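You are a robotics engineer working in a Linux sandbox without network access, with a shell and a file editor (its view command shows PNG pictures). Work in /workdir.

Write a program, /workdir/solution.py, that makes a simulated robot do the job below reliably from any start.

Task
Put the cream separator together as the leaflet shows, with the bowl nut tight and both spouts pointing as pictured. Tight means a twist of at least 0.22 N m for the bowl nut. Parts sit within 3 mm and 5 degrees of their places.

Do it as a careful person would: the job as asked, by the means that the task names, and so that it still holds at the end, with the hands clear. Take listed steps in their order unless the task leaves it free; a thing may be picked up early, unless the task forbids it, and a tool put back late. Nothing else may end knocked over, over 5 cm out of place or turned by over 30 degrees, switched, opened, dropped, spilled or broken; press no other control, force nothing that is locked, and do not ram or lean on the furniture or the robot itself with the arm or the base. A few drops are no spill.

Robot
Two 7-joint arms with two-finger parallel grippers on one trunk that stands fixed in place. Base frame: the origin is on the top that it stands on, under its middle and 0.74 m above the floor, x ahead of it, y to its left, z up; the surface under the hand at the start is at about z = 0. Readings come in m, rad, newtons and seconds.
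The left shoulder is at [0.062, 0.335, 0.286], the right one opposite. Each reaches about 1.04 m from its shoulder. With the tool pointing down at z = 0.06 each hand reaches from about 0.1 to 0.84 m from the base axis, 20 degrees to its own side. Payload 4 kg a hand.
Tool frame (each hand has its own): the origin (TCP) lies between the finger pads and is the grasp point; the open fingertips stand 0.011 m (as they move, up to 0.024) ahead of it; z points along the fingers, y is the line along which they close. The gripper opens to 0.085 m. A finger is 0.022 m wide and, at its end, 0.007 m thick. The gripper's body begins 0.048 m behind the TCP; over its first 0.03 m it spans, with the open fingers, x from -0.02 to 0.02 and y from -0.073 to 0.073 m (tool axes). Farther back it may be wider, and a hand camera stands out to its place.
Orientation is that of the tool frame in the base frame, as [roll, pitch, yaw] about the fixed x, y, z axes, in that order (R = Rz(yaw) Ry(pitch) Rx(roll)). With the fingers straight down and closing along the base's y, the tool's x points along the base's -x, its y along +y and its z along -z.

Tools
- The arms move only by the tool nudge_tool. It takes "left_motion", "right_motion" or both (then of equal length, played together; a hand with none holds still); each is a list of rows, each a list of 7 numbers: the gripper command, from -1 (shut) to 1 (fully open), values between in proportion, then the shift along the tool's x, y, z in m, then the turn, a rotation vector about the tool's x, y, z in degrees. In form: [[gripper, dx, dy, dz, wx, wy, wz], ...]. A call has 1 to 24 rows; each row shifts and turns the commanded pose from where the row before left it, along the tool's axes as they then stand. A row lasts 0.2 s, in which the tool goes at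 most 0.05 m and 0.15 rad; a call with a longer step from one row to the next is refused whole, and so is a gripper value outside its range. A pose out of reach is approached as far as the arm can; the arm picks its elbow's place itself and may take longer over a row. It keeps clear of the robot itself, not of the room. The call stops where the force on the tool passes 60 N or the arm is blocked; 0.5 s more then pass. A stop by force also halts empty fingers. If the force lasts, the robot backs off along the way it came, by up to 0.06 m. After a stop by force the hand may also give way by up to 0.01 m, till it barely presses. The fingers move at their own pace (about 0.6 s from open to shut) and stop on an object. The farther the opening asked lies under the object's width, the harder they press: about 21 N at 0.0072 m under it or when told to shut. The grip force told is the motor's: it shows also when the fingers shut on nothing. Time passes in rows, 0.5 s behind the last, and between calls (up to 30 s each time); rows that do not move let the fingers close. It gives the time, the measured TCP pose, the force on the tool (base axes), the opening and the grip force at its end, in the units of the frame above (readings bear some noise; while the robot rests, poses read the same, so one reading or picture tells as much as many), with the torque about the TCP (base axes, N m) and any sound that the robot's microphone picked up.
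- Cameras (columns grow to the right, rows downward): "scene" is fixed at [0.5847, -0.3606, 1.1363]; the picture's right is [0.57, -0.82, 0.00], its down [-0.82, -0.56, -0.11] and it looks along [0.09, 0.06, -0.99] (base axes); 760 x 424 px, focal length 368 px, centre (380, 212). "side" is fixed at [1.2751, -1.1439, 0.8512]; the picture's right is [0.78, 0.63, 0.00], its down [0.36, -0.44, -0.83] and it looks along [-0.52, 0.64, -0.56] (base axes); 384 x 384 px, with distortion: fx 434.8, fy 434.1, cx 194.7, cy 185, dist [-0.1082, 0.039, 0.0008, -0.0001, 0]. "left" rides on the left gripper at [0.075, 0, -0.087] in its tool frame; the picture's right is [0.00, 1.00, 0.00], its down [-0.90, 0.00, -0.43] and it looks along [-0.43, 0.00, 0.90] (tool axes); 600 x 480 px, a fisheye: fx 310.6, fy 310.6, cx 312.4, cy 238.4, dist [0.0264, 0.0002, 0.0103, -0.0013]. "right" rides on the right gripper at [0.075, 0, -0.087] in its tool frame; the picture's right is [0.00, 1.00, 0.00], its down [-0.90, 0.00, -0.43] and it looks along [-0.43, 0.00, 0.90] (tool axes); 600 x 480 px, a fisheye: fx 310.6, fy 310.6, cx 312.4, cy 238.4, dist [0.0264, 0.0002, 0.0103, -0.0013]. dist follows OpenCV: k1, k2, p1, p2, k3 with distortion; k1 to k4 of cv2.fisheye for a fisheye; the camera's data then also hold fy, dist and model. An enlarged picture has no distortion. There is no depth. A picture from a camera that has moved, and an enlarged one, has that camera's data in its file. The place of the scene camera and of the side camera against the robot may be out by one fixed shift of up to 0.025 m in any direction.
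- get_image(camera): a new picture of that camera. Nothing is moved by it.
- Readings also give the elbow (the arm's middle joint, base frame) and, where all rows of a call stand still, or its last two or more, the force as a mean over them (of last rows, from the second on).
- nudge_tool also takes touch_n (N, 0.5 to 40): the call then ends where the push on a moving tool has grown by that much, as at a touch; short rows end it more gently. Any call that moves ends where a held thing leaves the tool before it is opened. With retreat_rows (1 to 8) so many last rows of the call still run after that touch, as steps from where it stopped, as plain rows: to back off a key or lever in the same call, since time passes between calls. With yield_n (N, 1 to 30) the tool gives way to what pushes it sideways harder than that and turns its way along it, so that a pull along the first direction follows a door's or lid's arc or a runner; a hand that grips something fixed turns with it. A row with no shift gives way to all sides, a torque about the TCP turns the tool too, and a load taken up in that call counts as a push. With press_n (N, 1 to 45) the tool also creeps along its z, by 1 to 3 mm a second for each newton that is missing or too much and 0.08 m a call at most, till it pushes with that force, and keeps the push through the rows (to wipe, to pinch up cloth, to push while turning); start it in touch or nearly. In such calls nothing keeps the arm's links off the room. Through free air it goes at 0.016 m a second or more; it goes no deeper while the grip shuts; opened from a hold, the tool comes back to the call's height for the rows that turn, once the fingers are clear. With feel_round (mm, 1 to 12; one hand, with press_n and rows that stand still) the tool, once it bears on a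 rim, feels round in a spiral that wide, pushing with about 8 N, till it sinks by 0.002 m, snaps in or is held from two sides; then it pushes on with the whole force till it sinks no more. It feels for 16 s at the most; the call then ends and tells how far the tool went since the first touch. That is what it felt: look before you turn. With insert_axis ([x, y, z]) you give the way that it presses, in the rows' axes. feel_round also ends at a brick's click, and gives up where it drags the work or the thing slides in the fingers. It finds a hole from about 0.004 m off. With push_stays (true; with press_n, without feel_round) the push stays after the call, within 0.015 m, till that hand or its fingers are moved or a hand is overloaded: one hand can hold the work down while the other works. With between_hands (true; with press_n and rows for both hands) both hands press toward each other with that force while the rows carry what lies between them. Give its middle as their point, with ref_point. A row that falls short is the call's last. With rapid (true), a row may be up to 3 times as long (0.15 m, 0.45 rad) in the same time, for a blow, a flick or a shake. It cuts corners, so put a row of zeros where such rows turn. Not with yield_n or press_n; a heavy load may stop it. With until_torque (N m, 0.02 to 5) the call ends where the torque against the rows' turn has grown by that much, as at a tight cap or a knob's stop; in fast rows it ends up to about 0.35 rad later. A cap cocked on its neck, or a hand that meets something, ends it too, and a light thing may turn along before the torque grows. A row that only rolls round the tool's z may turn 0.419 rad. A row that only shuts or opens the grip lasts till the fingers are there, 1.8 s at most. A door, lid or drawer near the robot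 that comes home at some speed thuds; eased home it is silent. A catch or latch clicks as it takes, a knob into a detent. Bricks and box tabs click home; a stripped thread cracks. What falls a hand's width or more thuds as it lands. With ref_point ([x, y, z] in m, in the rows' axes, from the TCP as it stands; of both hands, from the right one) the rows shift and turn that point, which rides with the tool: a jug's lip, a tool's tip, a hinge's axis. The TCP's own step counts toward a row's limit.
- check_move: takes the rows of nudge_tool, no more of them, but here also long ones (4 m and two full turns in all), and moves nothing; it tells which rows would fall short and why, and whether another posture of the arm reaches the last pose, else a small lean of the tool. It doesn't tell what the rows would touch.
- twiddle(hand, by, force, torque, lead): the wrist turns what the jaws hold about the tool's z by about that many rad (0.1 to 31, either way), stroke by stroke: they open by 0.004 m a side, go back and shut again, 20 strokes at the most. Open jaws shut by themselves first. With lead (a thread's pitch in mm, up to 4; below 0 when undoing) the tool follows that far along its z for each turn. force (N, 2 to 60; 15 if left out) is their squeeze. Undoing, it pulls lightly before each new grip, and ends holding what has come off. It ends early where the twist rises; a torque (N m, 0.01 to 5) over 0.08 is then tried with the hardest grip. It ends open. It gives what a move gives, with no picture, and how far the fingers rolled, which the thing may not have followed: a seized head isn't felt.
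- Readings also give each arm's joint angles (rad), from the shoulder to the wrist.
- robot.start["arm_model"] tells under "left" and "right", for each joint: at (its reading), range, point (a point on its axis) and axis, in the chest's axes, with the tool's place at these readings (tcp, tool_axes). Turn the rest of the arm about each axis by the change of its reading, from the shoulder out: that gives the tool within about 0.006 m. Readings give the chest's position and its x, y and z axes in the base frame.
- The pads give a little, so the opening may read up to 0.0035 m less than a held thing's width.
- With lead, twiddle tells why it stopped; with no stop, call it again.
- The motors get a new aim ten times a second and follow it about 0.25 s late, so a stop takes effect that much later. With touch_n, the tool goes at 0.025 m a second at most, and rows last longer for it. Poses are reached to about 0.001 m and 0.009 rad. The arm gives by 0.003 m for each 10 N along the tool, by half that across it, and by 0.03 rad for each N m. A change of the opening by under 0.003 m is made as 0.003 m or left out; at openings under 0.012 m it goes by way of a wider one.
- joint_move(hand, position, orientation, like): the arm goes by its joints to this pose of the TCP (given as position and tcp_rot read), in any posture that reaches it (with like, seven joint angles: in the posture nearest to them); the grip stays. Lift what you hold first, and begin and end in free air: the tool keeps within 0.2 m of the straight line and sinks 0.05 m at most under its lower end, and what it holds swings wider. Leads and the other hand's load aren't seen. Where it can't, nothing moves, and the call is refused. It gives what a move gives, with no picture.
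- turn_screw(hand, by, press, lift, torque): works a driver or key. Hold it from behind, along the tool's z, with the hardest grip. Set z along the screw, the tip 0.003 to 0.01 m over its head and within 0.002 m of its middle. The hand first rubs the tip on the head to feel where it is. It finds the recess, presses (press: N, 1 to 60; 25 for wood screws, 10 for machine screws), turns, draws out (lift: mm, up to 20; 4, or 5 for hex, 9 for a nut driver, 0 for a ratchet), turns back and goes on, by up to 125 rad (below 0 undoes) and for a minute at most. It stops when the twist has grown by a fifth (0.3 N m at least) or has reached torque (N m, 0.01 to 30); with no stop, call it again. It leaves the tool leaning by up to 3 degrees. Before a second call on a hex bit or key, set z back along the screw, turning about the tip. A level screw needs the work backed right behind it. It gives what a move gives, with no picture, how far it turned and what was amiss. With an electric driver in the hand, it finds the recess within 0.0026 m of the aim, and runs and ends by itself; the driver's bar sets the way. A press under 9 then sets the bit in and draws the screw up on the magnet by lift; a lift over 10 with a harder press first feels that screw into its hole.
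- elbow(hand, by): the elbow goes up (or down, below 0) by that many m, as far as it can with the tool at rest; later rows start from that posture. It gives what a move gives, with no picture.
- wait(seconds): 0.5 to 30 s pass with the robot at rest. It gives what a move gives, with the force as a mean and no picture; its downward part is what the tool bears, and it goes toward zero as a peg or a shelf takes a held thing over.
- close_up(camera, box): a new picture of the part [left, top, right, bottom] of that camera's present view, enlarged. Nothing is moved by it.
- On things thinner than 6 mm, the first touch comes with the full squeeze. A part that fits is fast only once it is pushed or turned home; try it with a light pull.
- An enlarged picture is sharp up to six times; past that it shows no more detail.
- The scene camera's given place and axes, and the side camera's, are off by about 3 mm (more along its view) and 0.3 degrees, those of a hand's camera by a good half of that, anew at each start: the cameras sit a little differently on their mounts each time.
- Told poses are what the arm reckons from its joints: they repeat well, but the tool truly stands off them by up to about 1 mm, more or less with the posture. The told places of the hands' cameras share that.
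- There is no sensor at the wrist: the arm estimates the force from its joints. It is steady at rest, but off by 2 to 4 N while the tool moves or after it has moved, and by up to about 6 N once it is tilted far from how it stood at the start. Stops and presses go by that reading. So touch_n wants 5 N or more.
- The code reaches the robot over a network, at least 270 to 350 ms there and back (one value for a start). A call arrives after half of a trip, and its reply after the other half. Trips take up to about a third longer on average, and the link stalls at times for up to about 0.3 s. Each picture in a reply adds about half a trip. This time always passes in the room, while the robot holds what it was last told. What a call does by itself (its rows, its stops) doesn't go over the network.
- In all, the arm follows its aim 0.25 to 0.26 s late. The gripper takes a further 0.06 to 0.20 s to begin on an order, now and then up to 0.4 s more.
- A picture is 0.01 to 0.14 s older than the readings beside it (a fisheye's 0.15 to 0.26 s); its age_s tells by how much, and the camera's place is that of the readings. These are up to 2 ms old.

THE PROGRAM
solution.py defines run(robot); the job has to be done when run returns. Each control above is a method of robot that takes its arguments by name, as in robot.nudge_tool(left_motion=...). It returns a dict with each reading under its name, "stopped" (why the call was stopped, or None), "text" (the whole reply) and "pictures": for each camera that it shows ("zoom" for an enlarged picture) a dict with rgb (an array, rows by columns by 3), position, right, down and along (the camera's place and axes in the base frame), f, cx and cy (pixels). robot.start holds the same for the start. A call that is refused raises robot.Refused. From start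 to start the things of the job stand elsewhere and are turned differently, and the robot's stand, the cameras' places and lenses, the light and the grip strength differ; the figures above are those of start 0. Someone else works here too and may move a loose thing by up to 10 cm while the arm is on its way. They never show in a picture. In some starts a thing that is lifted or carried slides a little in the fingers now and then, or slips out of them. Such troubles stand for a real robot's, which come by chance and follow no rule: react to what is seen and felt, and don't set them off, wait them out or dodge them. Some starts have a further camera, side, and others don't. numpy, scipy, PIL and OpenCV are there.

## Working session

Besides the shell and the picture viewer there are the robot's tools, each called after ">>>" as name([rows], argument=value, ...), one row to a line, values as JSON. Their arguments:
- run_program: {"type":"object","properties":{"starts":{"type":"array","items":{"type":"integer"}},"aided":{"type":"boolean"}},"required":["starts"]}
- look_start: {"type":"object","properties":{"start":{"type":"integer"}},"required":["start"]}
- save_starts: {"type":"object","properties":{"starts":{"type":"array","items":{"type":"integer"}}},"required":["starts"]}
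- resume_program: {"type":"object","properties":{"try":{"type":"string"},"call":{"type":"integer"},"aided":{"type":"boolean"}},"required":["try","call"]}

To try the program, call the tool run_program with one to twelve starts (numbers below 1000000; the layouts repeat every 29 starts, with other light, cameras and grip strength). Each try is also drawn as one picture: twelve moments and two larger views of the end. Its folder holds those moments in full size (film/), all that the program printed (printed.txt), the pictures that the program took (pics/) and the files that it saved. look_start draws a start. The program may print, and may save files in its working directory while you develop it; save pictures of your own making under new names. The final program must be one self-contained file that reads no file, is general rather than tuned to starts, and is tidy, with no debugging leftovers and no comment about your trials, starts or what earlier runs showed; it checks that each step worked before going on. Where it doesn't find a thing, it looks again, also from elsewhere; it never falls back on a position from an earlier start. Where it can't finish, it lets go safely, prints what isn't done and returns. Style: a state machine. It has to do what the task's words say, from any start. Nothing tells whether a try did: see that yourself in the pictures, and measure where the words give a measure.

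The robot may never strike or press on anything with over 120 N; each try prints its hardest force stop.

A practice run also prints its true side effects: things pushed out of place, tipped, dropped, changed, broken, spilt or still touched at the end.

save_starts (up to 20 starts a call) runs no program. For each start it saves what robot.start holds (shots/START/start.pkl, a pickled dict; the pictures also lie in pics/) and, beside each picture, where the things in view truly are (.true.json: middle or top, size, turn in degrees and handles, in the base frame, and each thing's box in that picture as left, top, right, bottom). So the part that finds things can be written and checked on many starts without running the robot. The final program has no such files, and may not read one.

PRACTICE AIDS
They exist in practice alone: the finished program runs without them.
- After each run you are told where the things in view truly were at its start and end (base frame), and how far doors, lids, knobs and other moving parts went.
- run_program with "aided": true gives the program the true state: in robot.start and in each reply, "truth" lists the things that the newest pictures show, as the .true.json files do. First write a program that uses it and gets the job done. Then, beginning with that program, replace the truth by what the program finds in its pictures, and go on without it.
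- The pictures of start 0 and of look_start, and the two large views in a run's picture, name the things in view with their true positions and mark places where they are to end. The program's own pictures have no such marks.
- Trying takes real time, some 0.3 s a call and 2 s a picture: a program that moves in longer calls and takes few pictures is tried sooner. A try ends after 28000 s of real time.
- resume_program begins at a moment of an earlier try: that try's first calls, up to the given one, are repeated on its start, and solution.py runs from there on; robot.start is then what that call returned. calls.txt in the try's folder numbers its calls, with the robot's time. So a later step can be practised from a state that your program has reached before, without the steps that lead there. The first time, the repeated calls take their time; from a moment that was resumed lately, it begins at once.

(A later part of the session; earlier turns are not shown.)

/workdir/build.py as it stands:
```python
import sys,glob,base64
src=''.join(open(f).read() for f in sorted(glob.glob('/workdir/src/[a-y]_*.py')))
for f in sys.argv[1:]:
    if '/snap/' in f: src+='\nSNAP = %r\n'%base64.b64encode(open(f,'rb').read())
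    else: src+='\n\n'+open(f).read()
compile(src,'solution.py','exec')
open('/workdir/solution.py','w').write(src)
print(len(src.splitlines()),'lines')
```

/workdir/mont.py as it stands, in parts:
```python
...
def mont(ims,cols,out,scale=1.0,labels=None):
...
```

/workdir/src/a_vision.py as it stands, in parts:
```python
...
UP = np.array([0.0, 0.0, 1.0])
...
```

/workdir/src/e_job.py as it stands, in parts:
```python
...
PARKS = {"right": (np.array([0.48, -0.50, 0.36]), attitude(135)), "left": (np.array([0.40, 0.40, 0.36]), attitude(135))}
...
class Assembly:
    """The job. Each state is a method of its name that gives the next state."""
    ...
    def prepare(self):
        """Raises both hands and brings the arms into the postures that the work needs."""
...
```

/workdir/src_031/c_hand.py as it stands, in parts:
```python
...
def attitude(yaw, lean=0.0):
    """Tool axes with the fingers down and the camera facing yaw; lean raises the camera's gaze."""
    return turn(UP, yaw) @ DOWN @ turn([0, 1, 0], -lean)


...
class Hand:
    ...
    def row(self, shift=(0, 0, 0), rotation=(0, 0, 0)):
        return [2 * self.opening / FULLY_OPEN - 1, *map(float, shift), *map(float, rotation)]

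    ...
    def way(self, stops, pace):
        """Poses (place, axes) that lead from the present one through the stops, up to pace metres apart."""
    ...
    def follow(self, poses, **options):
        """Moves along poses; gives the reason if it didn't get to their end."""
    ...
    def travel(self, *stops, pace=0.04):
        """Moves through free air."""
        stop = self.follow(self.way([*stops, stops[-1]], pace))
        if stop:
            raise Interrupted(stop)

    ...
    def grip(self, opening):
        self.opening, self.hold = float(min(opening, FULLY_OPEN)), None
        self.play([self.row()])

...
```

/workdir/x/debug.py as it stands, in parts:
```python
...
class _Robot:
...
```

```bash
cd /workdir && for s in 3 5 6; do echo == $s; grep -A14 "dropped PLUG" runs/032_start$s/log.txt | cut -c1-150; done; grep -l "dropped PLUG" runs/*/log.txt; ls runs/032_start3 runs/032_start3/pics | tail -32
```

```text
== 3
[470] experiment: dropped PLUG right [ 509.  -536.2   89.8]
[470] carry(17) INTERRUPTED dropped on purpose [ 508.  -536.2  176. ] w 28.3 [-0.4  0.5  0.1  1.6 -0.1  1.   0.5]
[472] recover(17) -> SEARCH t=1206
[490] search(17) -> VERIFY t=1235
[493]   fit verify PLUG d [ 6.1 -6.1 -1.4] at [ 557.7 -193.6  201.6] tilt 3.3 0.20
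[493]   fit verify PLUG d [-10.   -9.8 -41.4] at [ 541.6 -197.3  171.6] tilt 14.4 0.32
[495]   fit verify PLUG d [ -1.5 -12.8   6. ] at [ 550.1 -200.3  209. ] tilt 2.1 0.26
[495]   fit verify PLUG d [  1.9   4.  -15.7] at [ 553.6 -183.5  197.3] tilt 4.9 0.29
[495] verify(17) -> SEARCH t=1249
[516] search(17) -> CHOOSE t=1290
[516] choose(17) -> SEARCH t=1290
[529] search(17) -> CHOOSE t=1316 PLUG 579,-417,22
[529] choose(17) -> LOCATE t=1316
[531]   fit measure PLUG d [15.8  5.2  3.1] at [ 595.  -412.6   25.5] tilt 0.4 0.16
[531]   fit measure PLUG d [-15.7   6.2  -8.5] at [ 563.5 -411.5   13.9] tilt 27.8 0.47
== 5
[478] experiment: dropped PLUG right [ 499.7 -601.7   69.9]
[478] carry(17) INTERRUPTED dropped on purpose [ 499.4 -601.5  156.1] w 28.5 [-0.4  0.6  0.2  1.5 -0.1  1.   0.7]
[480] recover(17) -> SEARCH t=1237
[482] search(17) -> CHOOSE t=1239 PLUG 500,-642,22
[482] choose(17) -> LOCATE t=1239
[484]   fit measure PLUG d [ 9.  11.7  1.2] at [ 509.5 -630.4   23.5] tilt 0.8 0.16
[484]   fit measure PLUG d [ 2.8 -5.6 -8.9] at [ 503.3 -647.7   13.4] tilt 11.7 0.36
[484] locate(17) -> SEARCH t=1243 right 180 0 180.00
[486] search(17) -> CHOOSE t=1248 PLUG 501,-644,9
[486] choose(17) -> LOCATE t=1248
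[488]   fit measure PLUG d [13.4 -1.7  0.8] at [ 514.7 -646.    10.4] tilt 0.9 0.19
[488]   fit measure PLUG d [ 5.4 -4.   0.9] at [ 506.7 -648.2   10.5] tilt 8.7 0.32
[488] locate(17) -> SEARCH t=1251 right 180 0 180.00
[499] search(17) -> CHOOSE t=1269 PLUG 575,-646,0
[499] choose(17) -> LOCATE t=1269
== 6
[450] experiment: dropped PLUG right [ 496.8 -647.4   69. ]
[450] carry(17) INTERRUPTED dropped on purpose [ 497.  -647.4  154.9] w 28.5 [-0.6  0.7  0.1  1.4 -0.1  1.1  0.7]
[452] recover(17) -> SEARCH t=1159
[454] search(17) -> CHOOSE t=1162 PLUG 495,-646,0
[454] choose(17) -> LOCATE t=1162
[456]   fit measure PLUG d [ 1.4 -1.3  9.6] at [ 496.5 -648.3    9.7] tilt 0.2 0.68
[456]   fit measure PLUG d [ 1.5 -1.3 10.1] at [ 496.6 -648.3   10.3] tilt 0.2 0.73
[456]   fit measure PLUG d [-0.1 -0.1  0. ] at [ 496.5 -648.4   10. ] tilt 0.1 0.65
[456] locate(17) -> APPROACH t=1166 right 180 0 180.00
[459]   fit approach PLUG d [-0.7  0.1  0.6] at [ 495.8 -648.3   10.6] tilt 0.9 0.65
[459] approach(17) -> PICK t=1172
[461] pick(17) -> CARRY t=1176 w 21.8 [-32  41   8  82  -6  58  41]
[464]   fit measure_guide TANK d [ 0.1 -0.1 -0.1] at [ 542.1 -190.5  190.2] tilt 0.2 0.95
[464] carry(17) -> ALIGN t=1183
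[465]   fit measure_held PLUG d [-0.9  1.   0.4] at [ 540.2 -189.8  250.9] tilt 1.9 0.67
runs/030_start29/log.txt
runs/030_start30/log.txt
runs/030_start31/log.txt
runs/030_start33/log.txt
runs/030_start34/log.txt
runs/030_start35/log.txt
runs/032_start3/log.txt
runs/032_start5/log.txt
runs/032_start6/log.txt
598_zoom.json
598_zoom.png
601_zoom.json
601_zoom.png
602_zoom.json
602_zoom.png
604_zoom.json
604_zoom.png
605_zoom.json
605_zoom.png
608_zoom.json
608_zoom.png
610_zoom.json
610_zoom.png
611_zoom.json
611_zoom.png
614_zoom.json
614_zoom.png
615_zoom.json
615_zoom.png
618_zoom.json
618_zoom.png
619_zoom.json
619_zoom.png
622_zoom.json
622_zoom.png
623_zoom.json
623_zoom.png
626_zoom.json
626_zoom.png
627_zoom.json
627_zoom.png
```

```bash
cd /workdir && ls runs/032_start3/pics | grep -E "^47[0-9]" | head; for s in 29 30 31 33 34 35; do grep -H "dropped" runs/030_start$s/log.txt | grep -E "PLUG|DISC|COPPER|NUT" | cut -c1-120; done | head -60; cat x/drop.py | head -60; cat mont.py
```

```text
475_zoom.json
475_zoom.png
477_zoom.json
477_zoom.png
runs/030_start29/log.txt:[42] experiment: dropped PLUG up 20 side [0. 0. 0.]
runs/030_start29/log.txt:[64] experiment: dropped NUT up 53 side [-0.  0.  0.]
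runs/030_start29/log.txt:[87] experiment: dropped COPPER up 114 side [-7.9 50.1  0. ]
runs/030_start29/log.txt:[98] experiment: dropped DISC up 11 side [-0.  0.  0.]
runs/030_start29/log.txt:[110] experiment: dropped DISC up 120 side [-21.1  56.6   0. ]
runs/030_start29/log.txt:[122] experiment: dropped DISC up 128 side [-3.7 57.   0. ]
runs/030_start30/log.txt:[41] experiment: dropped PLUG up 92 side [16.2 93.8  0. ]
runs/030_start30/log.txt:[64] experiment: dropped NUT up 125 side [-14.   70.2   0. ]
runs/030_start30/log.txt:[87] experiment: dropped COPPER up 24 side [-0.  0.  0.]
runs/030_start30/log.txt:[99] experiment: dropped DISC up 98 side [-4.6 83.2  0. ]
runs/030_start30/log.txt:[110] experiment: dropped DISC up 99 side [-0.  0.  0.]
runs/030_start30/log.txt:[121] experiment: dropped DISC up 95 side [-0.  0.  0.]
runs/030_start31/log.txt:[42] experiment: dropped PLUG up 117 side [0. 0. 0.]
runs/030_start31/log.txt:[65] experiment: dropped NUT up 87 side [-20.6  68.    0. ]
runs/030_start31/log.txt:[88] experiment: dropped COPPER up 45 side [-0.  0.  0.]
runs/030_start31/log.txt:[100] experiment: dropped DISC up 58 side [-0.  0.  0.]
runs/030_start31/log.txt:[111] experiment: dropped DISC up 40 side [-0.  0.  0.]
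runs/030_start31/log.txt:[122] experiment: dropped DISC up 103 side [-0.  0.  0.]
runs/030_start33/log.txt:[42] experiment: dropped PLUG up 101 side [ 9.9 99.   0. ]
runs/030_start33/log.txt:[64] experiment: dropped NUT up 14 side [-0.  0.  0.]
runs/030_start33/log.txt:[78] experiment: dropped COPPER up 117 side [-13.   58.9   0. ]
runs/030_start33/log.txt:[89] experiment: dropped DISC up 1 side [-0.  0.  0.]
runs/030_start33/log.txt:[100] experiment: dropped DISC up 58 side [-0.  0.  0.]
runs/030_start33/log.txt:[111] experiment: dropped DISC up 16 side [-0.  0.  0.]
runs/030_start34/log.txt:[42] experiment: dropped PLUG up 108 side [ 7.6 86.8  0. ]
runs/030_start34/log.txt:[65] experiment: dropped NUT up 107 side [-18.2  57.8   0. ]
runs/030_start34/log.txt:[88] experiment: dropped COPPER up 58 side [-0.  0.  0.]
runs/030_start34/log.txt:[99] experiment: dropped DISC up 58 side [-0.  0.  0.]
runs/030_start34/log.txt:[110] experiment: dropped DISC up 19 side [-0.  0.  0.]
runs/030_start35/log.txt:[41] experiment: dropped PLUG up 88 side [ 5.7 58.9  0. ]
runs/030_start35/log.txt:[63] experiment: dropped NUT up 44 side [-0.  0.  0.]
runs/030_start35/log.txt:[85] experiment: dropped COPPER up 54 side [-0.  0.  0.]
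runs/030_start35/log.txt:[96] experiment: dropped DISC up 90 side [-0.  0.  0.]
runs/030_start35/log.txt:[108] experiment: dropped DISC up 84 side [-23.1  55.    0. ]
runs/030_start35/log.txt:[120] experiment: dropped DISC up 81 side [-9.1 81.1  0. ]
import random
def run(robot):
    job = Assembly(_Robot(robot))
    rng = random.Random(int(abs(robot.start['left_position'][0] * 1e4) + abs(robot.start['right_position'][1] * 1e4)))
    todo = [17, 15, 11, 10, 9, 3, 4, 5, 2, 1, 0, 14, 16, 12, 13]
    dropped = []
    _ch = Assembly.choose
    _ob = Assembly.obstacles
    Assembly.obstacles = lambda self, but=None: np.vstack([_ob(self, but)] + [p.points() for p in dropped])
    def ch(self):
        self.tries.clear(); self.bad_yaws.clear()
        if not todo: return State.FINISH
        self.index = todo.pop(0)
        return _ch(self)
    Assembly.choose = ch
    Assembly.search = lambda self: State.CHOOSE
    def carry(self):
        hand, part = self.hand, self.part
        side = rng.random() < 0.35
        up = rng.uniform(0.08, 0.13) if side else rng.uniform(0, 0.12)
        poses = hand.way([(hand.place + up * UP, hand.axes)], 0.025)
        to = unit(at_height(self.stand.pose.foot - hand.place, 0)) * (rng.uniform(0.05, 0.10) if side else 0)
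        hand.hold = None
        if side:
            hand.follow(poses)
            poses = hand.way([(hand.place + to, hand.axes)], 0.025)
        else:
            poses = hand.way([(hand.place + (up + 0.05) * UP, hand.axes)], 0.025)
        rows = [hand.row((goal - place) @ axes) for (place, axes), (goal, _) in zip(poses, poses[1:])]
        for row in rows[-3:]: row[0] = 2 * min(hand.width + 0.005, 0.085) / 0.085 - 1
        hand.opening = min(hand.width + 0.005, 0.085)
        hand.play(rows)
        self.held = None
        hand.opening = FULLY_OPEN
        where = at_height(part.pose.foot + to * 0.8, 0.02)
        hand.travel((at_height(hand.place, max(hand.place[2], 0.24)), hand.axes))
        axes = attitude(135)
        hand.travel((hand.stance(where, axes, 0.34, 5), axes))
        view = hand.view(where, 0.16)
        note('experiment: dropped', _name(part.shape), 'up %.0f' % (up * 1e3), 'side', to * 1e3)
        os.makedirs('ov', exist_ok=True)
        name = 'ov/drop_%02d_%s' % (self.index, _name(part.shape))
        cv2.imwrite(name + '.jpg', view.rgb[..., ::-1])
        pic = {**view.source, 'rgb': cv2.imencode('.jpg', view.rgb, [1, 97])[1]}
        pickle.dump(dict(pic=pic, mount=view.mount, shape=_name(part.shape), pose=(part.pose.foot, part.pose.axis), support=0, where=where, up=up, to=to,
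                         hand=(hand.place, hand.axes, hand.width), behind=[],
                         known=[(_name(p.shape), p.pose.foot, p.pose.axis) for p in self.loose + self.built + dropped]), open(name + '.pkl', 'wb'))
        dropped.append(part)
        return State.CHOOSE
    Assembly.carry = carry
    job.run()
import sys,cv2,numpy as np
def mont(ims,cols,out,scale=1.0,labels=None):
    ims=[cv2.imread(i) if isinstance(i,str) else i for i in ims]
    ims=[cv2.resize(i,None,fx=scale,fy=scale,interpolation=cv2.INTER_AREA if scale<1 else cv2.INTER_CUBIC) for i in ims]
    h=max(i.shape[0] for i in ims);w=max(i.shape[1] for i in ims)
    rows=(len(ims)+cols-1)//cols
    M=np.zeros((rows*h,cols*w,3),np.uint8)
    for k,i in enumerate(ims):
        if i.ndim==2: i=cv2.cvtColor(i,cv2.COLOR_GRAY2BGR)
        i=i.copy()
        if labels: cv2.putText(i,str(labels[k]),(3,16),0,0.55,(0,255,255),2)
        M[k//cols*h:k//cols*h+i.shape[0],k%cols*w:k%cols*w+i.shape[1]]=i
    cv2.imwrite(out,M)
if __name__=='__main__':
    import os
    mont(sys.argv[4:],int(sys.argv[2]),sys.argv[1],float(sys.argv[3]),[os.path.basename(a)[:-4] for a in sys.argv[4:]])
```

```bash
cd /workdir && python3 mont.py v/m.png 3 0.7 runs/030_start*/ov/drop_17_PLUG.jpg runs/032_start3/pics/475_zoom.png runs/032_start5/pics/48[3-5]_zoom.png && python3 -c "
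import cv2; print(cv2.imread('v/m.png').shape)"
```

```text
[ WARN:0@0.071] global loadsave.cpp:275 findDecoder imread_('runs/032_start5/pics/48[3-5]_zoom.png'): can't open/read file: check file path/integrity
Traceback (most recent call last):
  File "/workdir/mont.py", line 16, in <module>
    mont(sys.argv[4:],int(sys.argv[2]),sys.argv[1],float(sys.argv[3]),[os.path.basename(a)[:-4] for a in sys.argv[4:]])
    ~~~~^^^^^^^^^^^^^^^^^^^^^^^^^^^^^^^^^^^^^^^^^^^^^^^^^^^^^^^^^^^^^^^^^^^^^^^^^^^^^^^^^^^^^^^^^^^^^^^^^^^^^^^^^^^^^^^
  File "/workdir/mont.py", line 4, in mont
    ims=[cv2.resize(i,None,fx=scale,fy=scale,interpolation=cv2.INTER_AREA if scale<1 else cv2.INTER_CUBIC) for i in ims]
         ~~~~~~~~~~^^^^^^^^^^^^^^^^^^^^^^^^^^^^^^^^^^^^^^^^^^^^^^^^^^^^^^^^^^^^^^^^^^^^^^^^^^^^^^^^^^^^^^^
cv2.error: OpenCV(4.12.0) /io/opencv/modules/imgproc/src/resize.cpp:4208: error: (-215:Assertion failed) !ssize.empty() in function 'resize'
```

View /workdir/v/m.png

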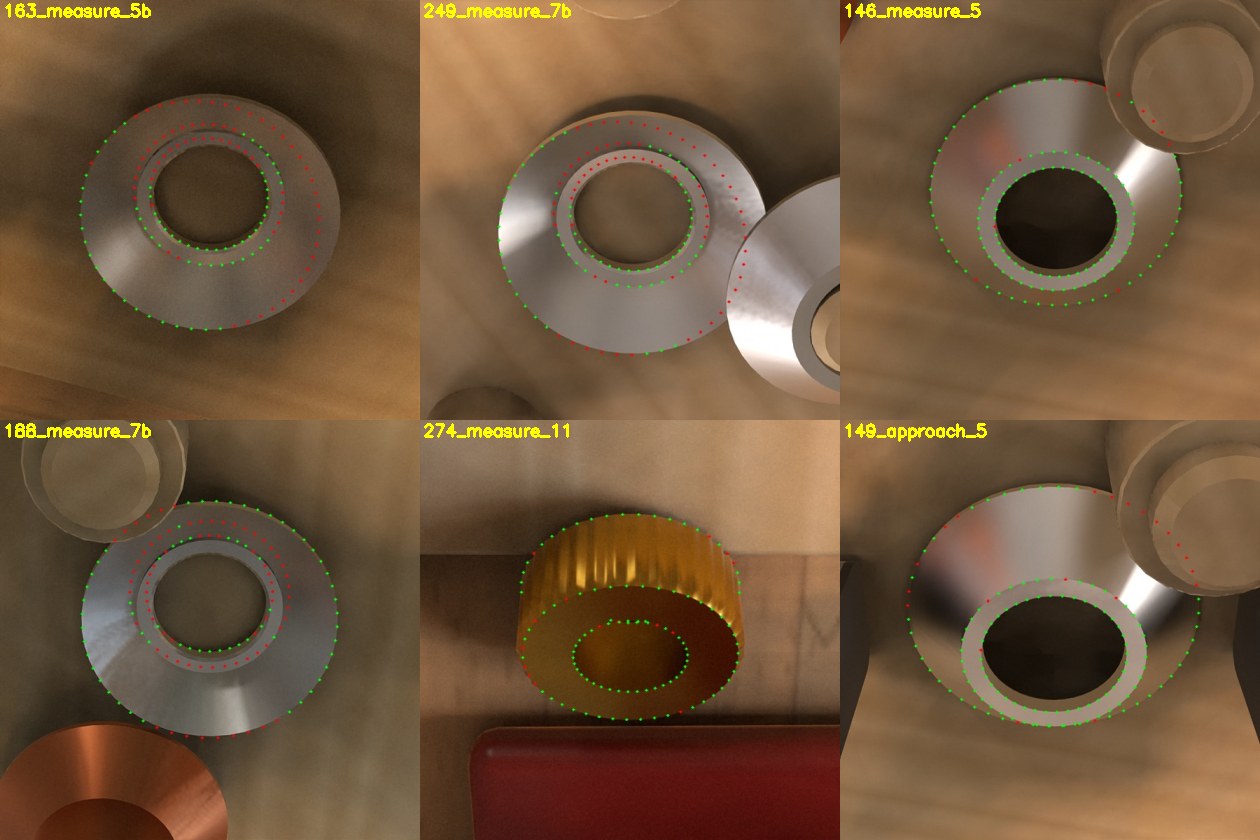

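```bash
cd /workdir && ls runs/032_start5/pics | grep -E "^4[89].*png" | head -3; python3 mont.py v/m.png 4 0.66 runs/030_start*/ov/drop_17_PLUG.jpg runs/032_start3/pics/475_zoom.png $(ls runs/032_start5/pics/48*png | head -1)
```

```text
488_zoom.png
490_zoom.png
493_zoom.png
```

View /workdir/v/m.png

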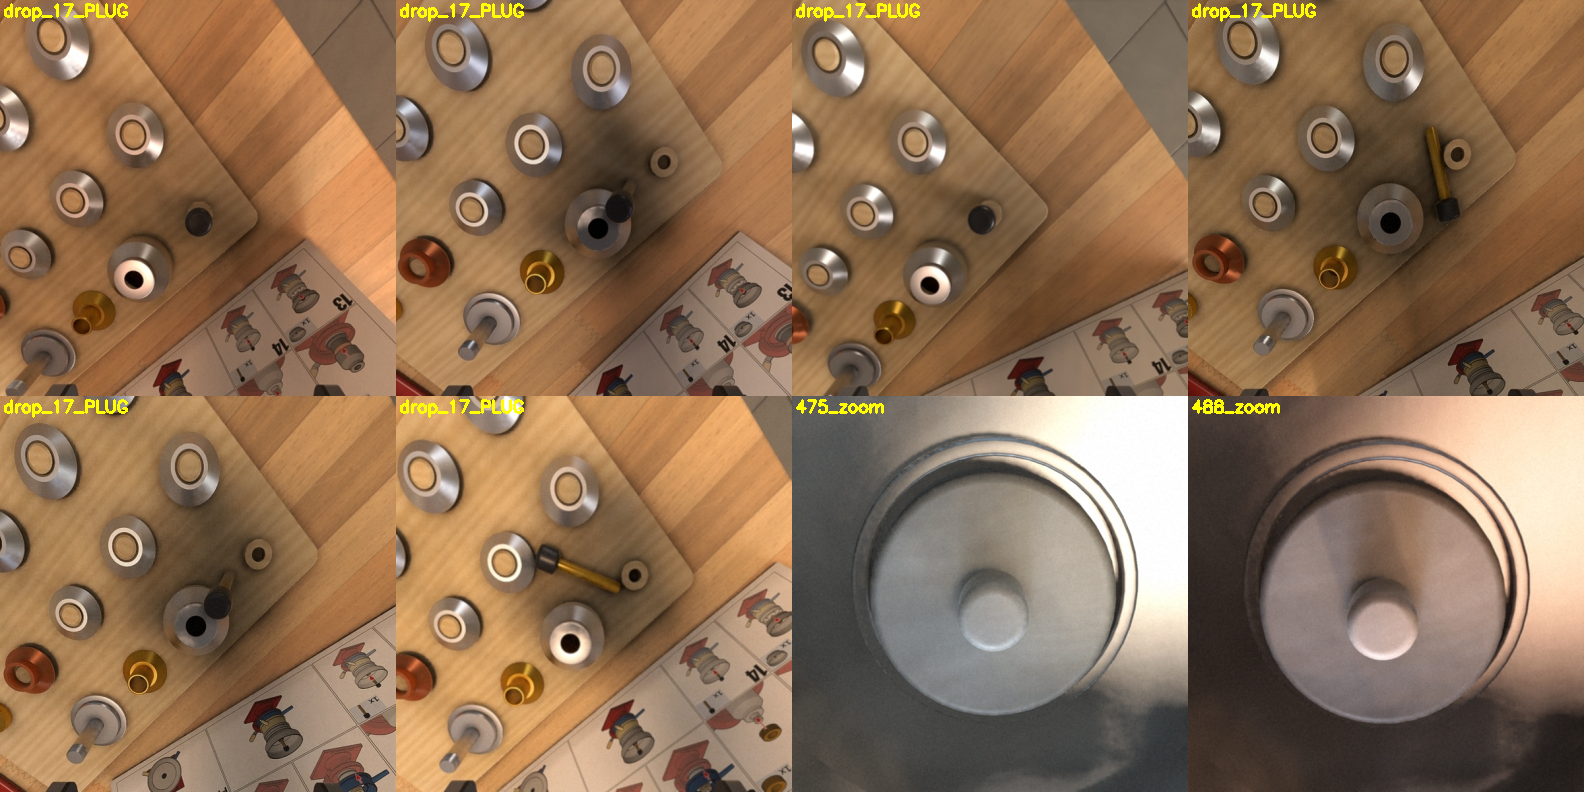

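```bash
cd /workdir && cat > t28.py <<'E'
import cv2,glob,sys,os
from mont import mont
ims=[];lab=[]
for n in sys.argv[1:]:
    for f in sorted(glob.glob('runs/030_start*/ov/drop_*_%s.jpg'%n)):
        i=cv2.imread(f); h=i.shape[0]; ims.append(i[h//5:-h//5,h//5:-h//5]); lab.append(f[14:16]+n[:4]+f[25:27])
mont(ims,6,'v/m.png',0.72,lab)
E
python3 t28.py COPPER FLOAT DISTRIBUTOR NUT HOOD
```

```text
(no output)
```

View /workdir/v/m.png

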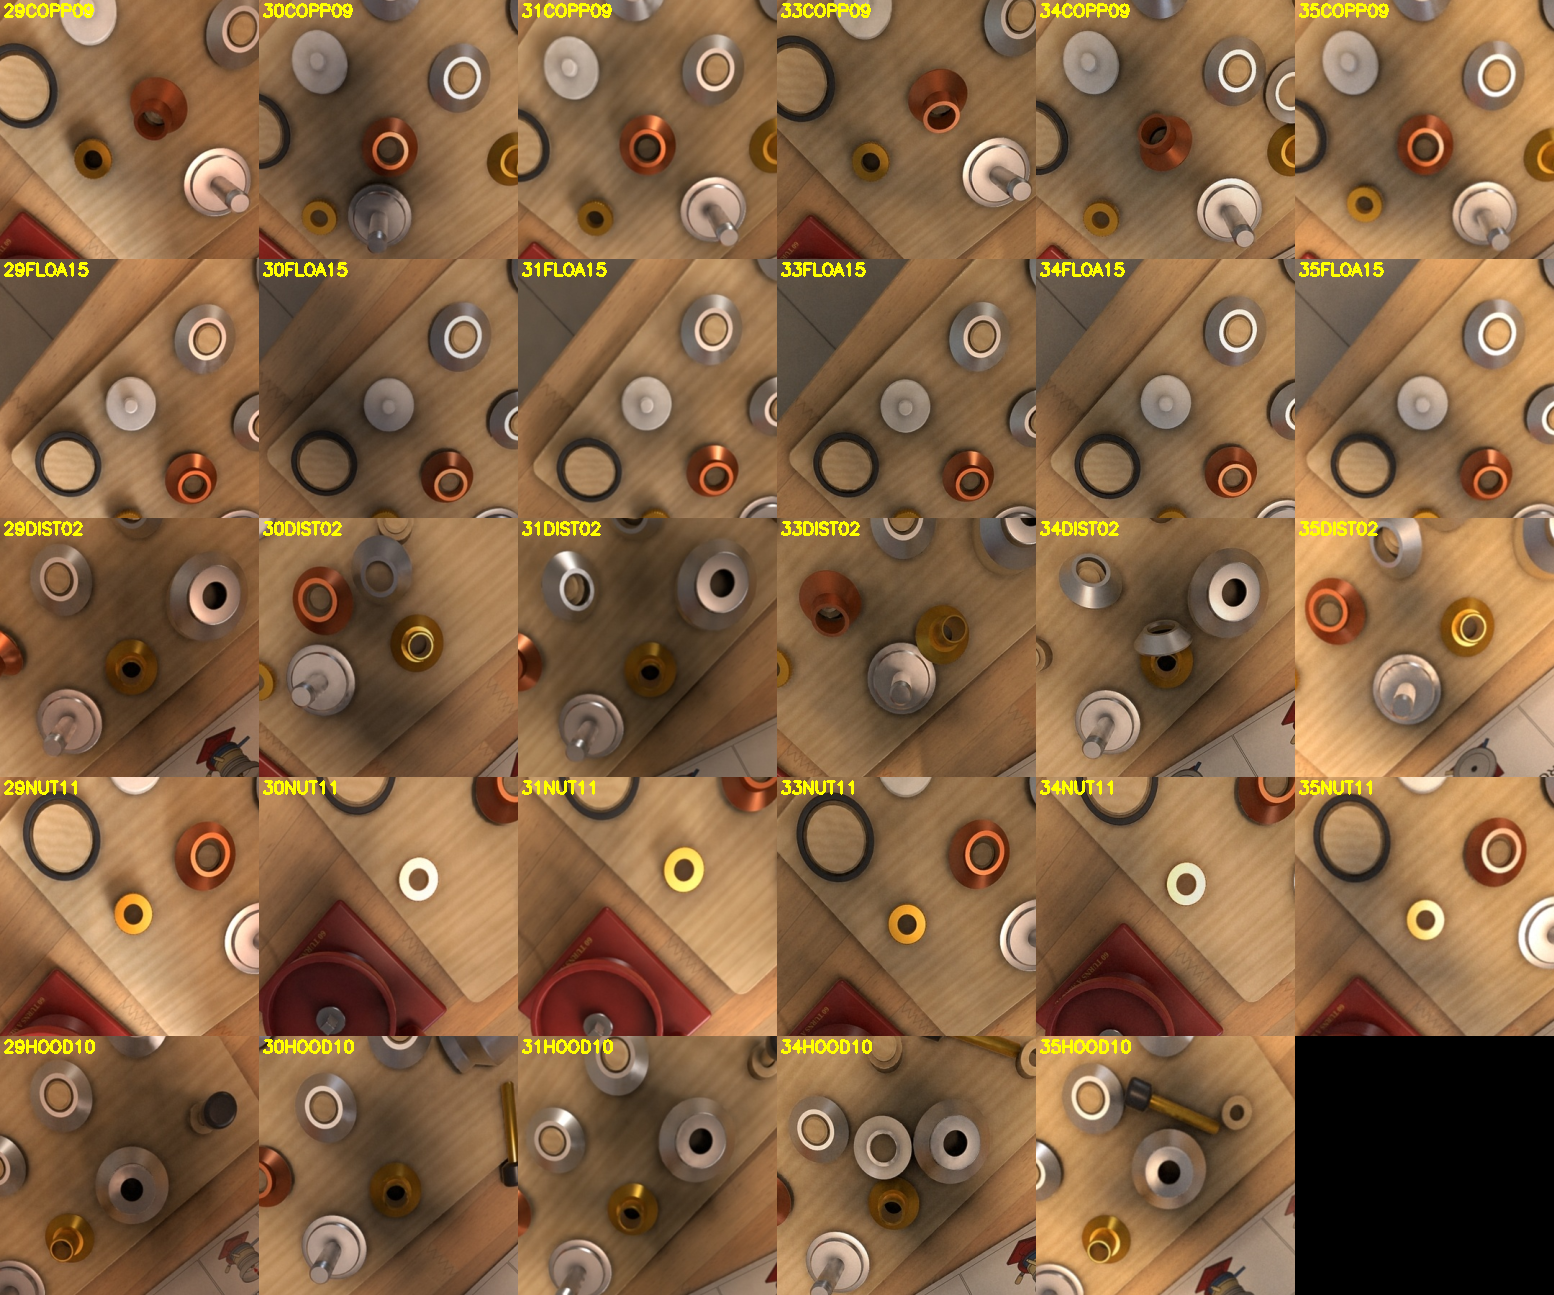

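```bash
cd /workdir && cp -r src src_032 && cat > x/e8.py <<'E'
def run(robot):
    job = Assembly(_Robot(robot)); _JOB[:] = [job]
    job.prepare()
    R, L = job.right, job.left
    def tell(t):
        print(t, 'R', R.place*1e3, np.round(np.degrees(R.joints)), 'L', L.place*1e3, np.round(np.degrees(L.joints)), 'yaw %.0f' % L.yaw, np.round(L.axes[:,2],2))
    Y = np.array([0, 1., 0])
    for meet in (np.array([0.42, 0.0, 0.36]), np.array([0.5, -0.05, 0.40])):
      for first, last in (((270, 90), (90, -90)), ((90, -90), (270, 90))):
        try:
            R.opening = 0.049; L.opening = 0.07
            R.travel((meet + 0.018 * UP, attitude(180))); tell('right there')
            L.travel((meet + 0.15 * Y, attitude(*first))); tell('left near')
            print(robot.check_move(left_motion=[L.row((0, 0, 0.135))])['text'][:500])
            print(L.follow(L.way([(meet + 0.015 * Y, attitude(*first))], 0.012))); tell('left in')
            robot.get_image(camera='right'); robot.get_image(camera='left')
            L.grip(0.049); R.grip(0.07); tell('swap')
            R.travel((meet + 0.09 * UP, attitude(180)), pace=0.012); tell('right up')
            L.travel((meet + 0.015 * Y, attitude(*last))); tell('left rolled')
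            robot.get_image(camera='right')
            print(R.follow(R.way([(meet + 0.018 * UP, attitude(180))], 0.012))); tell('right down')
            robot.get_image(camera='right'); robot.get_image(camera='left')
            L.grip(0.07)
            L.travel((meet + 0.15 * Y, attitude(*last)), pace=0.012); tell('left out')
        except (Interrupted, robot.Refused) as e:
            print('FAILED', e); tell('at')
    L.travel(PARKS['left']); tell('parked')
E
python3 build.py x/debug.py x/e8.py
```

```text
1611 lines
```

>>> run_program(starts=[0])

```text
start 0: the program ran to its end; ended at 108 s after 58 calls; force stops 0; side effects: none; picture: runs/033_start0/film.png
truly, at the start (base frame, m): separator stand middle [0.506, -0.191, 0.048], turned 92.0 degrees; bowl bottom middle [0.499, -0.408, 0.054], turned 86.0 degrees; bowl gasket middle [0.674, -0.342, 0.024], turned 86.0 degrees; milk distributor middle [0.494, -0.486, 0.032], turned 86.0 degrees; cone disc middle [0.573, -0.57, 0.029], turned 86.0 degrees; cone disc middle [0.568, -0.648, 0.029], turned 86.0 degrees; cone disc middle [0.579, -0.492, 0.029], turned 86.0 degrees; cone disc middle [0.653, -0.654, 0.029], turned 86.0 degrees; cone disc middle [0.658, -0.576, 0.029], turned 86.0 degrees; cone disc middle [0.664, -0.498, 0.029], turned 86.0 degrees; copper top disc middle [0.584, -0.414, 0.035], turned 86.0 degrees; bowl hood middle [0.489, -0.564, 0.039], turned 86.0 degrees; skim milk spout middle [0.625, 0.006, 0.033], turned 136.0 degrees; cream spout middle [0.649, 0.17, 0.04], turned -97.0 degrees; float chamber middle [0.447, -0.005, 0.028], turned 88.0 degrees; milk float middle [0.669, -0.42, 0.022], turned 86.0 degrees
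truly, at the end (base frame, m): separator stand middle [0.506, -0.191, 0.048], turned 92.0 degrees; bowl bottom middle [0.499, -0.408, 0.054], turned 86.0 degrees; bowl gasket middle [0.674, -0.342, 0.024], turned 86.0 degrees; milk distributor middle [0.494, -0.486, 0.032], turned 86.0 degrees; cone disc middle [0.573, -0.57, 0.029], turned 86.0 degrees; cone disc middle [0.568, -0.648, 0.029], turned 86.0 degrees; cone disc middle [0.579, -0.492, 0.029], turned 86.0 degrees; cone disc middle [0.653, -0.654, 0.029], turned 86.0 degrees; cone disc middle [0.658, -0.576, 0.029], turned 86.0 degrees; cone disc middle [0.664, -0.498, 0.029], turned 86.0 degrees; copper top disc middle [0.584, -0.414, 0.035], turned 86.0 degrees; bowl hood middle [0.489, -0.564, 0.039], turned 86.0 degrees; skim milk spout middle [0.625, 0.006, 0.033], turned 136.0 degrees; cream spout middle [0.649, 0.17, 0.04], turned -97.0 degrees; float chamber middle [0.447, -0.005, 0.028], turned 88.0 degrees; milk float middle [0.669, -0.42, 0.022], turned 86.0 degrees
 -1.  32.  -3. 122. -90.  88. 154.] yaw 90 [-0. -1. -0.]
swap R [420.6   0.1 378.5] [ 57.  25.  26.  63. -10.  94. -34.] L [420.2  15.4 358.8] [ -1.  32.  -3. 122. -90.  88. 154.] yaw 90 [ 0. -1. -0.]
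right up R [420.6  -0.5 450. ] [ 53.  28.  25.  45. -12. 109. -35.] L [420.2  15.4 358.8] [ -1.  32.  -3. 122. -90.  88. 154.] yaw 90 [ 0. -1. -0.]
left rolled R [420.6  -0.5 450. ] [ 53.  28.  25.  45. -12. 109. -35.] L [420.5  15.5 358.7] [ -2.  32.  -3. 122. -90.  88. -26.] yaw 270 [-0. -1. -0.]

right down R [419.5   0.3 377.2] [ 56.  25.  24.  63. -10.  94. -35.] L [420.5  15.5 358.7] [ -2.  32.  -3. 122. -90.  88. -26.] yaw 270 [-0. -1. -0.]
left out R [419.5   0.3 377.2] [ 56.  25.  24.  63. -10.  94. -35.] L [418.9 149.6 359.8] [-18.  34.   3. 118. -73. 101. -26.] yaw 270 [-0. -1.  0.]
right there R [500.  -50.8 418.4] [ 43.  32.  27.  45. -14. 106. -24.] L [418.9 149.6 359.8] [-18.  34.   3. 118. -73. 101. -26.] yaw 270 [-0. -1.  0.]
left near R [500.  -50.8 418.4] [ 43.  32.  27.  45. -14. 106. -24.] L [500.  100.1 400.4] [-10.  34.   1. 104. -83.  97. -41.] yaw 270 [ 0. -1. -0.]
every row is in reach

left in R [500.  -50.8 418.4] [ 43.  32.  27.  45. -14. 106. -24.] L [500.  -36.  399.9] [  4.  34.  -5. 104. -94.  83. -41.] yaw 270 [-0. -1.  0.]
swap R [499.6 -50.6 418.5] [ 43.  32.  27.  45. -14. 106. -24.] L [500.4 -35.3 400.1] [  4.  34.  -5. 104. -94.  83. -41.] yaw 270 [ 0. -1. -0.]
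FAILED out of reach
at R [500.2 -50.3 466.2] [ 32.  36.   0.  26.   0. 118. -32.] L [500.4 -35.3 400.1] [  4.  34.  -5. 104. -94.  83. -41.] yaw 270 [ 0. -1. -0.]
right there R [499.7 -50.3 417.8] [ 32.  31.  -0.  45.   0. 104. -33.] L [500.4 -35.3 400.1] [  4.  34.  -5. 104. -94.  83. -41.] yaw 270 [ 0. -1. -0.]
left near R [499.7 -50.3 417.8] [ 32.  31.  -0.  45.   0. 104. -33.] L [500.9 100.1 400.2] [-11.  34.  -1. 103. -82.  97. 138.] yaw 90 [-0. -1.  0.]
every row is in reach

left in R [499.7 -50.3 417.8] [ 32.  31.  -0.  45.   0. 104. -33.] L [499.3 -36.2 400.3] [  3.  34.  -6. 105. -94.  82. 139.] yaw 90 [ 0. -1. -0.]
swap R [499.7 -50.1 417.8] [ 32.  31.  -0.  45.   0. 104. -33.] L [499.5 -36.  400.4] [  3.  34.  -6. 105. -94.  82. 139.] yaw 90 [ 0. -1. -0.]
FAILED out of reach
at R [498.9 -50.2 469. ] [ 32.  35.   0.  27.   0. 118. -32.] L [499.5 -36.  400.4] [  3.  34.  -6. 105. -94.  82. 139.] yaw 90 [ 0. -1. -0.]
parked R [498.9 -50.2 469. ] [ 32.  35.   0.  27.   0. 118. -32.] L [401.1 400.1 360.2] [ 1.  5. 15. 92. -1. 83. 59.] yaw 135 [ 0. -0. -1.]
```

```bash
cd /workdir && head -12 runs/033_start0/printed.txt | cut -c1-170; ls runs/033_start0/pics/*.png | head -20; ls runs/033_start0/film | head -20; python3 mont.py v/m.png 3 0.8 $(ls runs/033_start0/pics/*.png | grep -v 000_ | head -5) runs/033_start0/film/$(ls runs/033_start0/film | sed -n 4p)
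```

```text
right there R [420.   -0.5 377.8] [ 56.  25.  25.  63. -10.  94. -34.] L [399.9 399.8 360.3] [-6.  5.  6. 92. -1. 83. 58.] yaw 135 [ 0. -0. -1.]
left near R [420.   -0.5 377.8] [ 56.  25.  25.  63. -10.  94. -34.] L [419.8 150.  358.7] [-13.  34.  10. 118. -74. 104. -26.] yaw 270 [-0. -1. -0.]
every row is in reach

left in R [420.   -0.5 377.8] [ 56.  25.  25.  63. -10.  94. -34.] L [419.5  14.9 359.1] [  3.  32.   2. 123. -91.  91. -25.] yaw 270 [ 0. -1.  0.]
swap R [420.   -0.5 377.7] [ 56.  25.  25.  63. -10.  94. -34.] L [419.7  15.4 359. ] [  2.  32.   2. 123. -91.  91. -25.] yaw 270 [ 0. -1.  0.]
right up R [420.1   0.5 449.2] [ 54.  27.  24.  46. -11. 109. -35.] L [419.7  15.4 359. ] [  2.  32.   2. 123. -91.  91. -25.] yaw 270 [ 0. -1.  0.]
left rolled R [420.1   0.5 449.2] [ 54.  27.  24.  46. -11. 109. -35.] L [420.   15.1 359.5] [  3.  32.   4. 122. -91.  91. 154.] yaw 90 [-0. -1. -0.]

right down R [419.1   0.1 377.7] [ 57.  25.  26.  63. -11.  94. -34.] L [420.   15.1 359.5] [  3.  32.   4. 122. -91.  91. 154.] yaw 90 [-0. -1. -0.]
left out R [419.1   0.1 377.7] [ 57.  25.  26.  63. -11.  94. -34.] L [419.8 149.9 359.4] [-15.  34.   7. 118. -73. 103. 154.] yaw 90 [ 0. -1. -0.]
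right there R [420.7   0.1 378.4] [ 57.  25.  26.  63. -10.  94. -34.] L [419.8 149.9 359.4] [-15.  34.   7. 118. -73. 103. 154.] yaw 90 [ 0. -1. -0.]
runs/033_start0/pics/000_left.png
runs/033_start0/pics/000_right.png
runs/033_start0/pics/000_scene.png
runs/033_start0/pics/000_side.png
runs/033_start0/pics/012_right.png
runs/033_start0/pics/013_left.png
runs/033_start0/pics/021_right.png
runs/033_start0/pics/023_right.png
runs/033_start0/pics/024_left.png
runs/033_start0/pics/033_right.png
runs/033_start0/pics/034_left.png
runs/033_start0/pics/042_right.png
runs/033_start0/pics/044_right.png
runs/033_start0/pics/045_left.png
runs/033_start0/pics/055_right.png
runs/033_start0/pics/056_left.png
runs/033_start0/pics/067_right.png
runs/033_start0/pics/069_left.png
00_0s.png
01_13s.png
02_20s.png
03_35s.png
04_41s.png
05_53s.png
06_63s.png
07_75s.png
08_80s.png
09_93s.png
10_98s.png
11_108s.png
```

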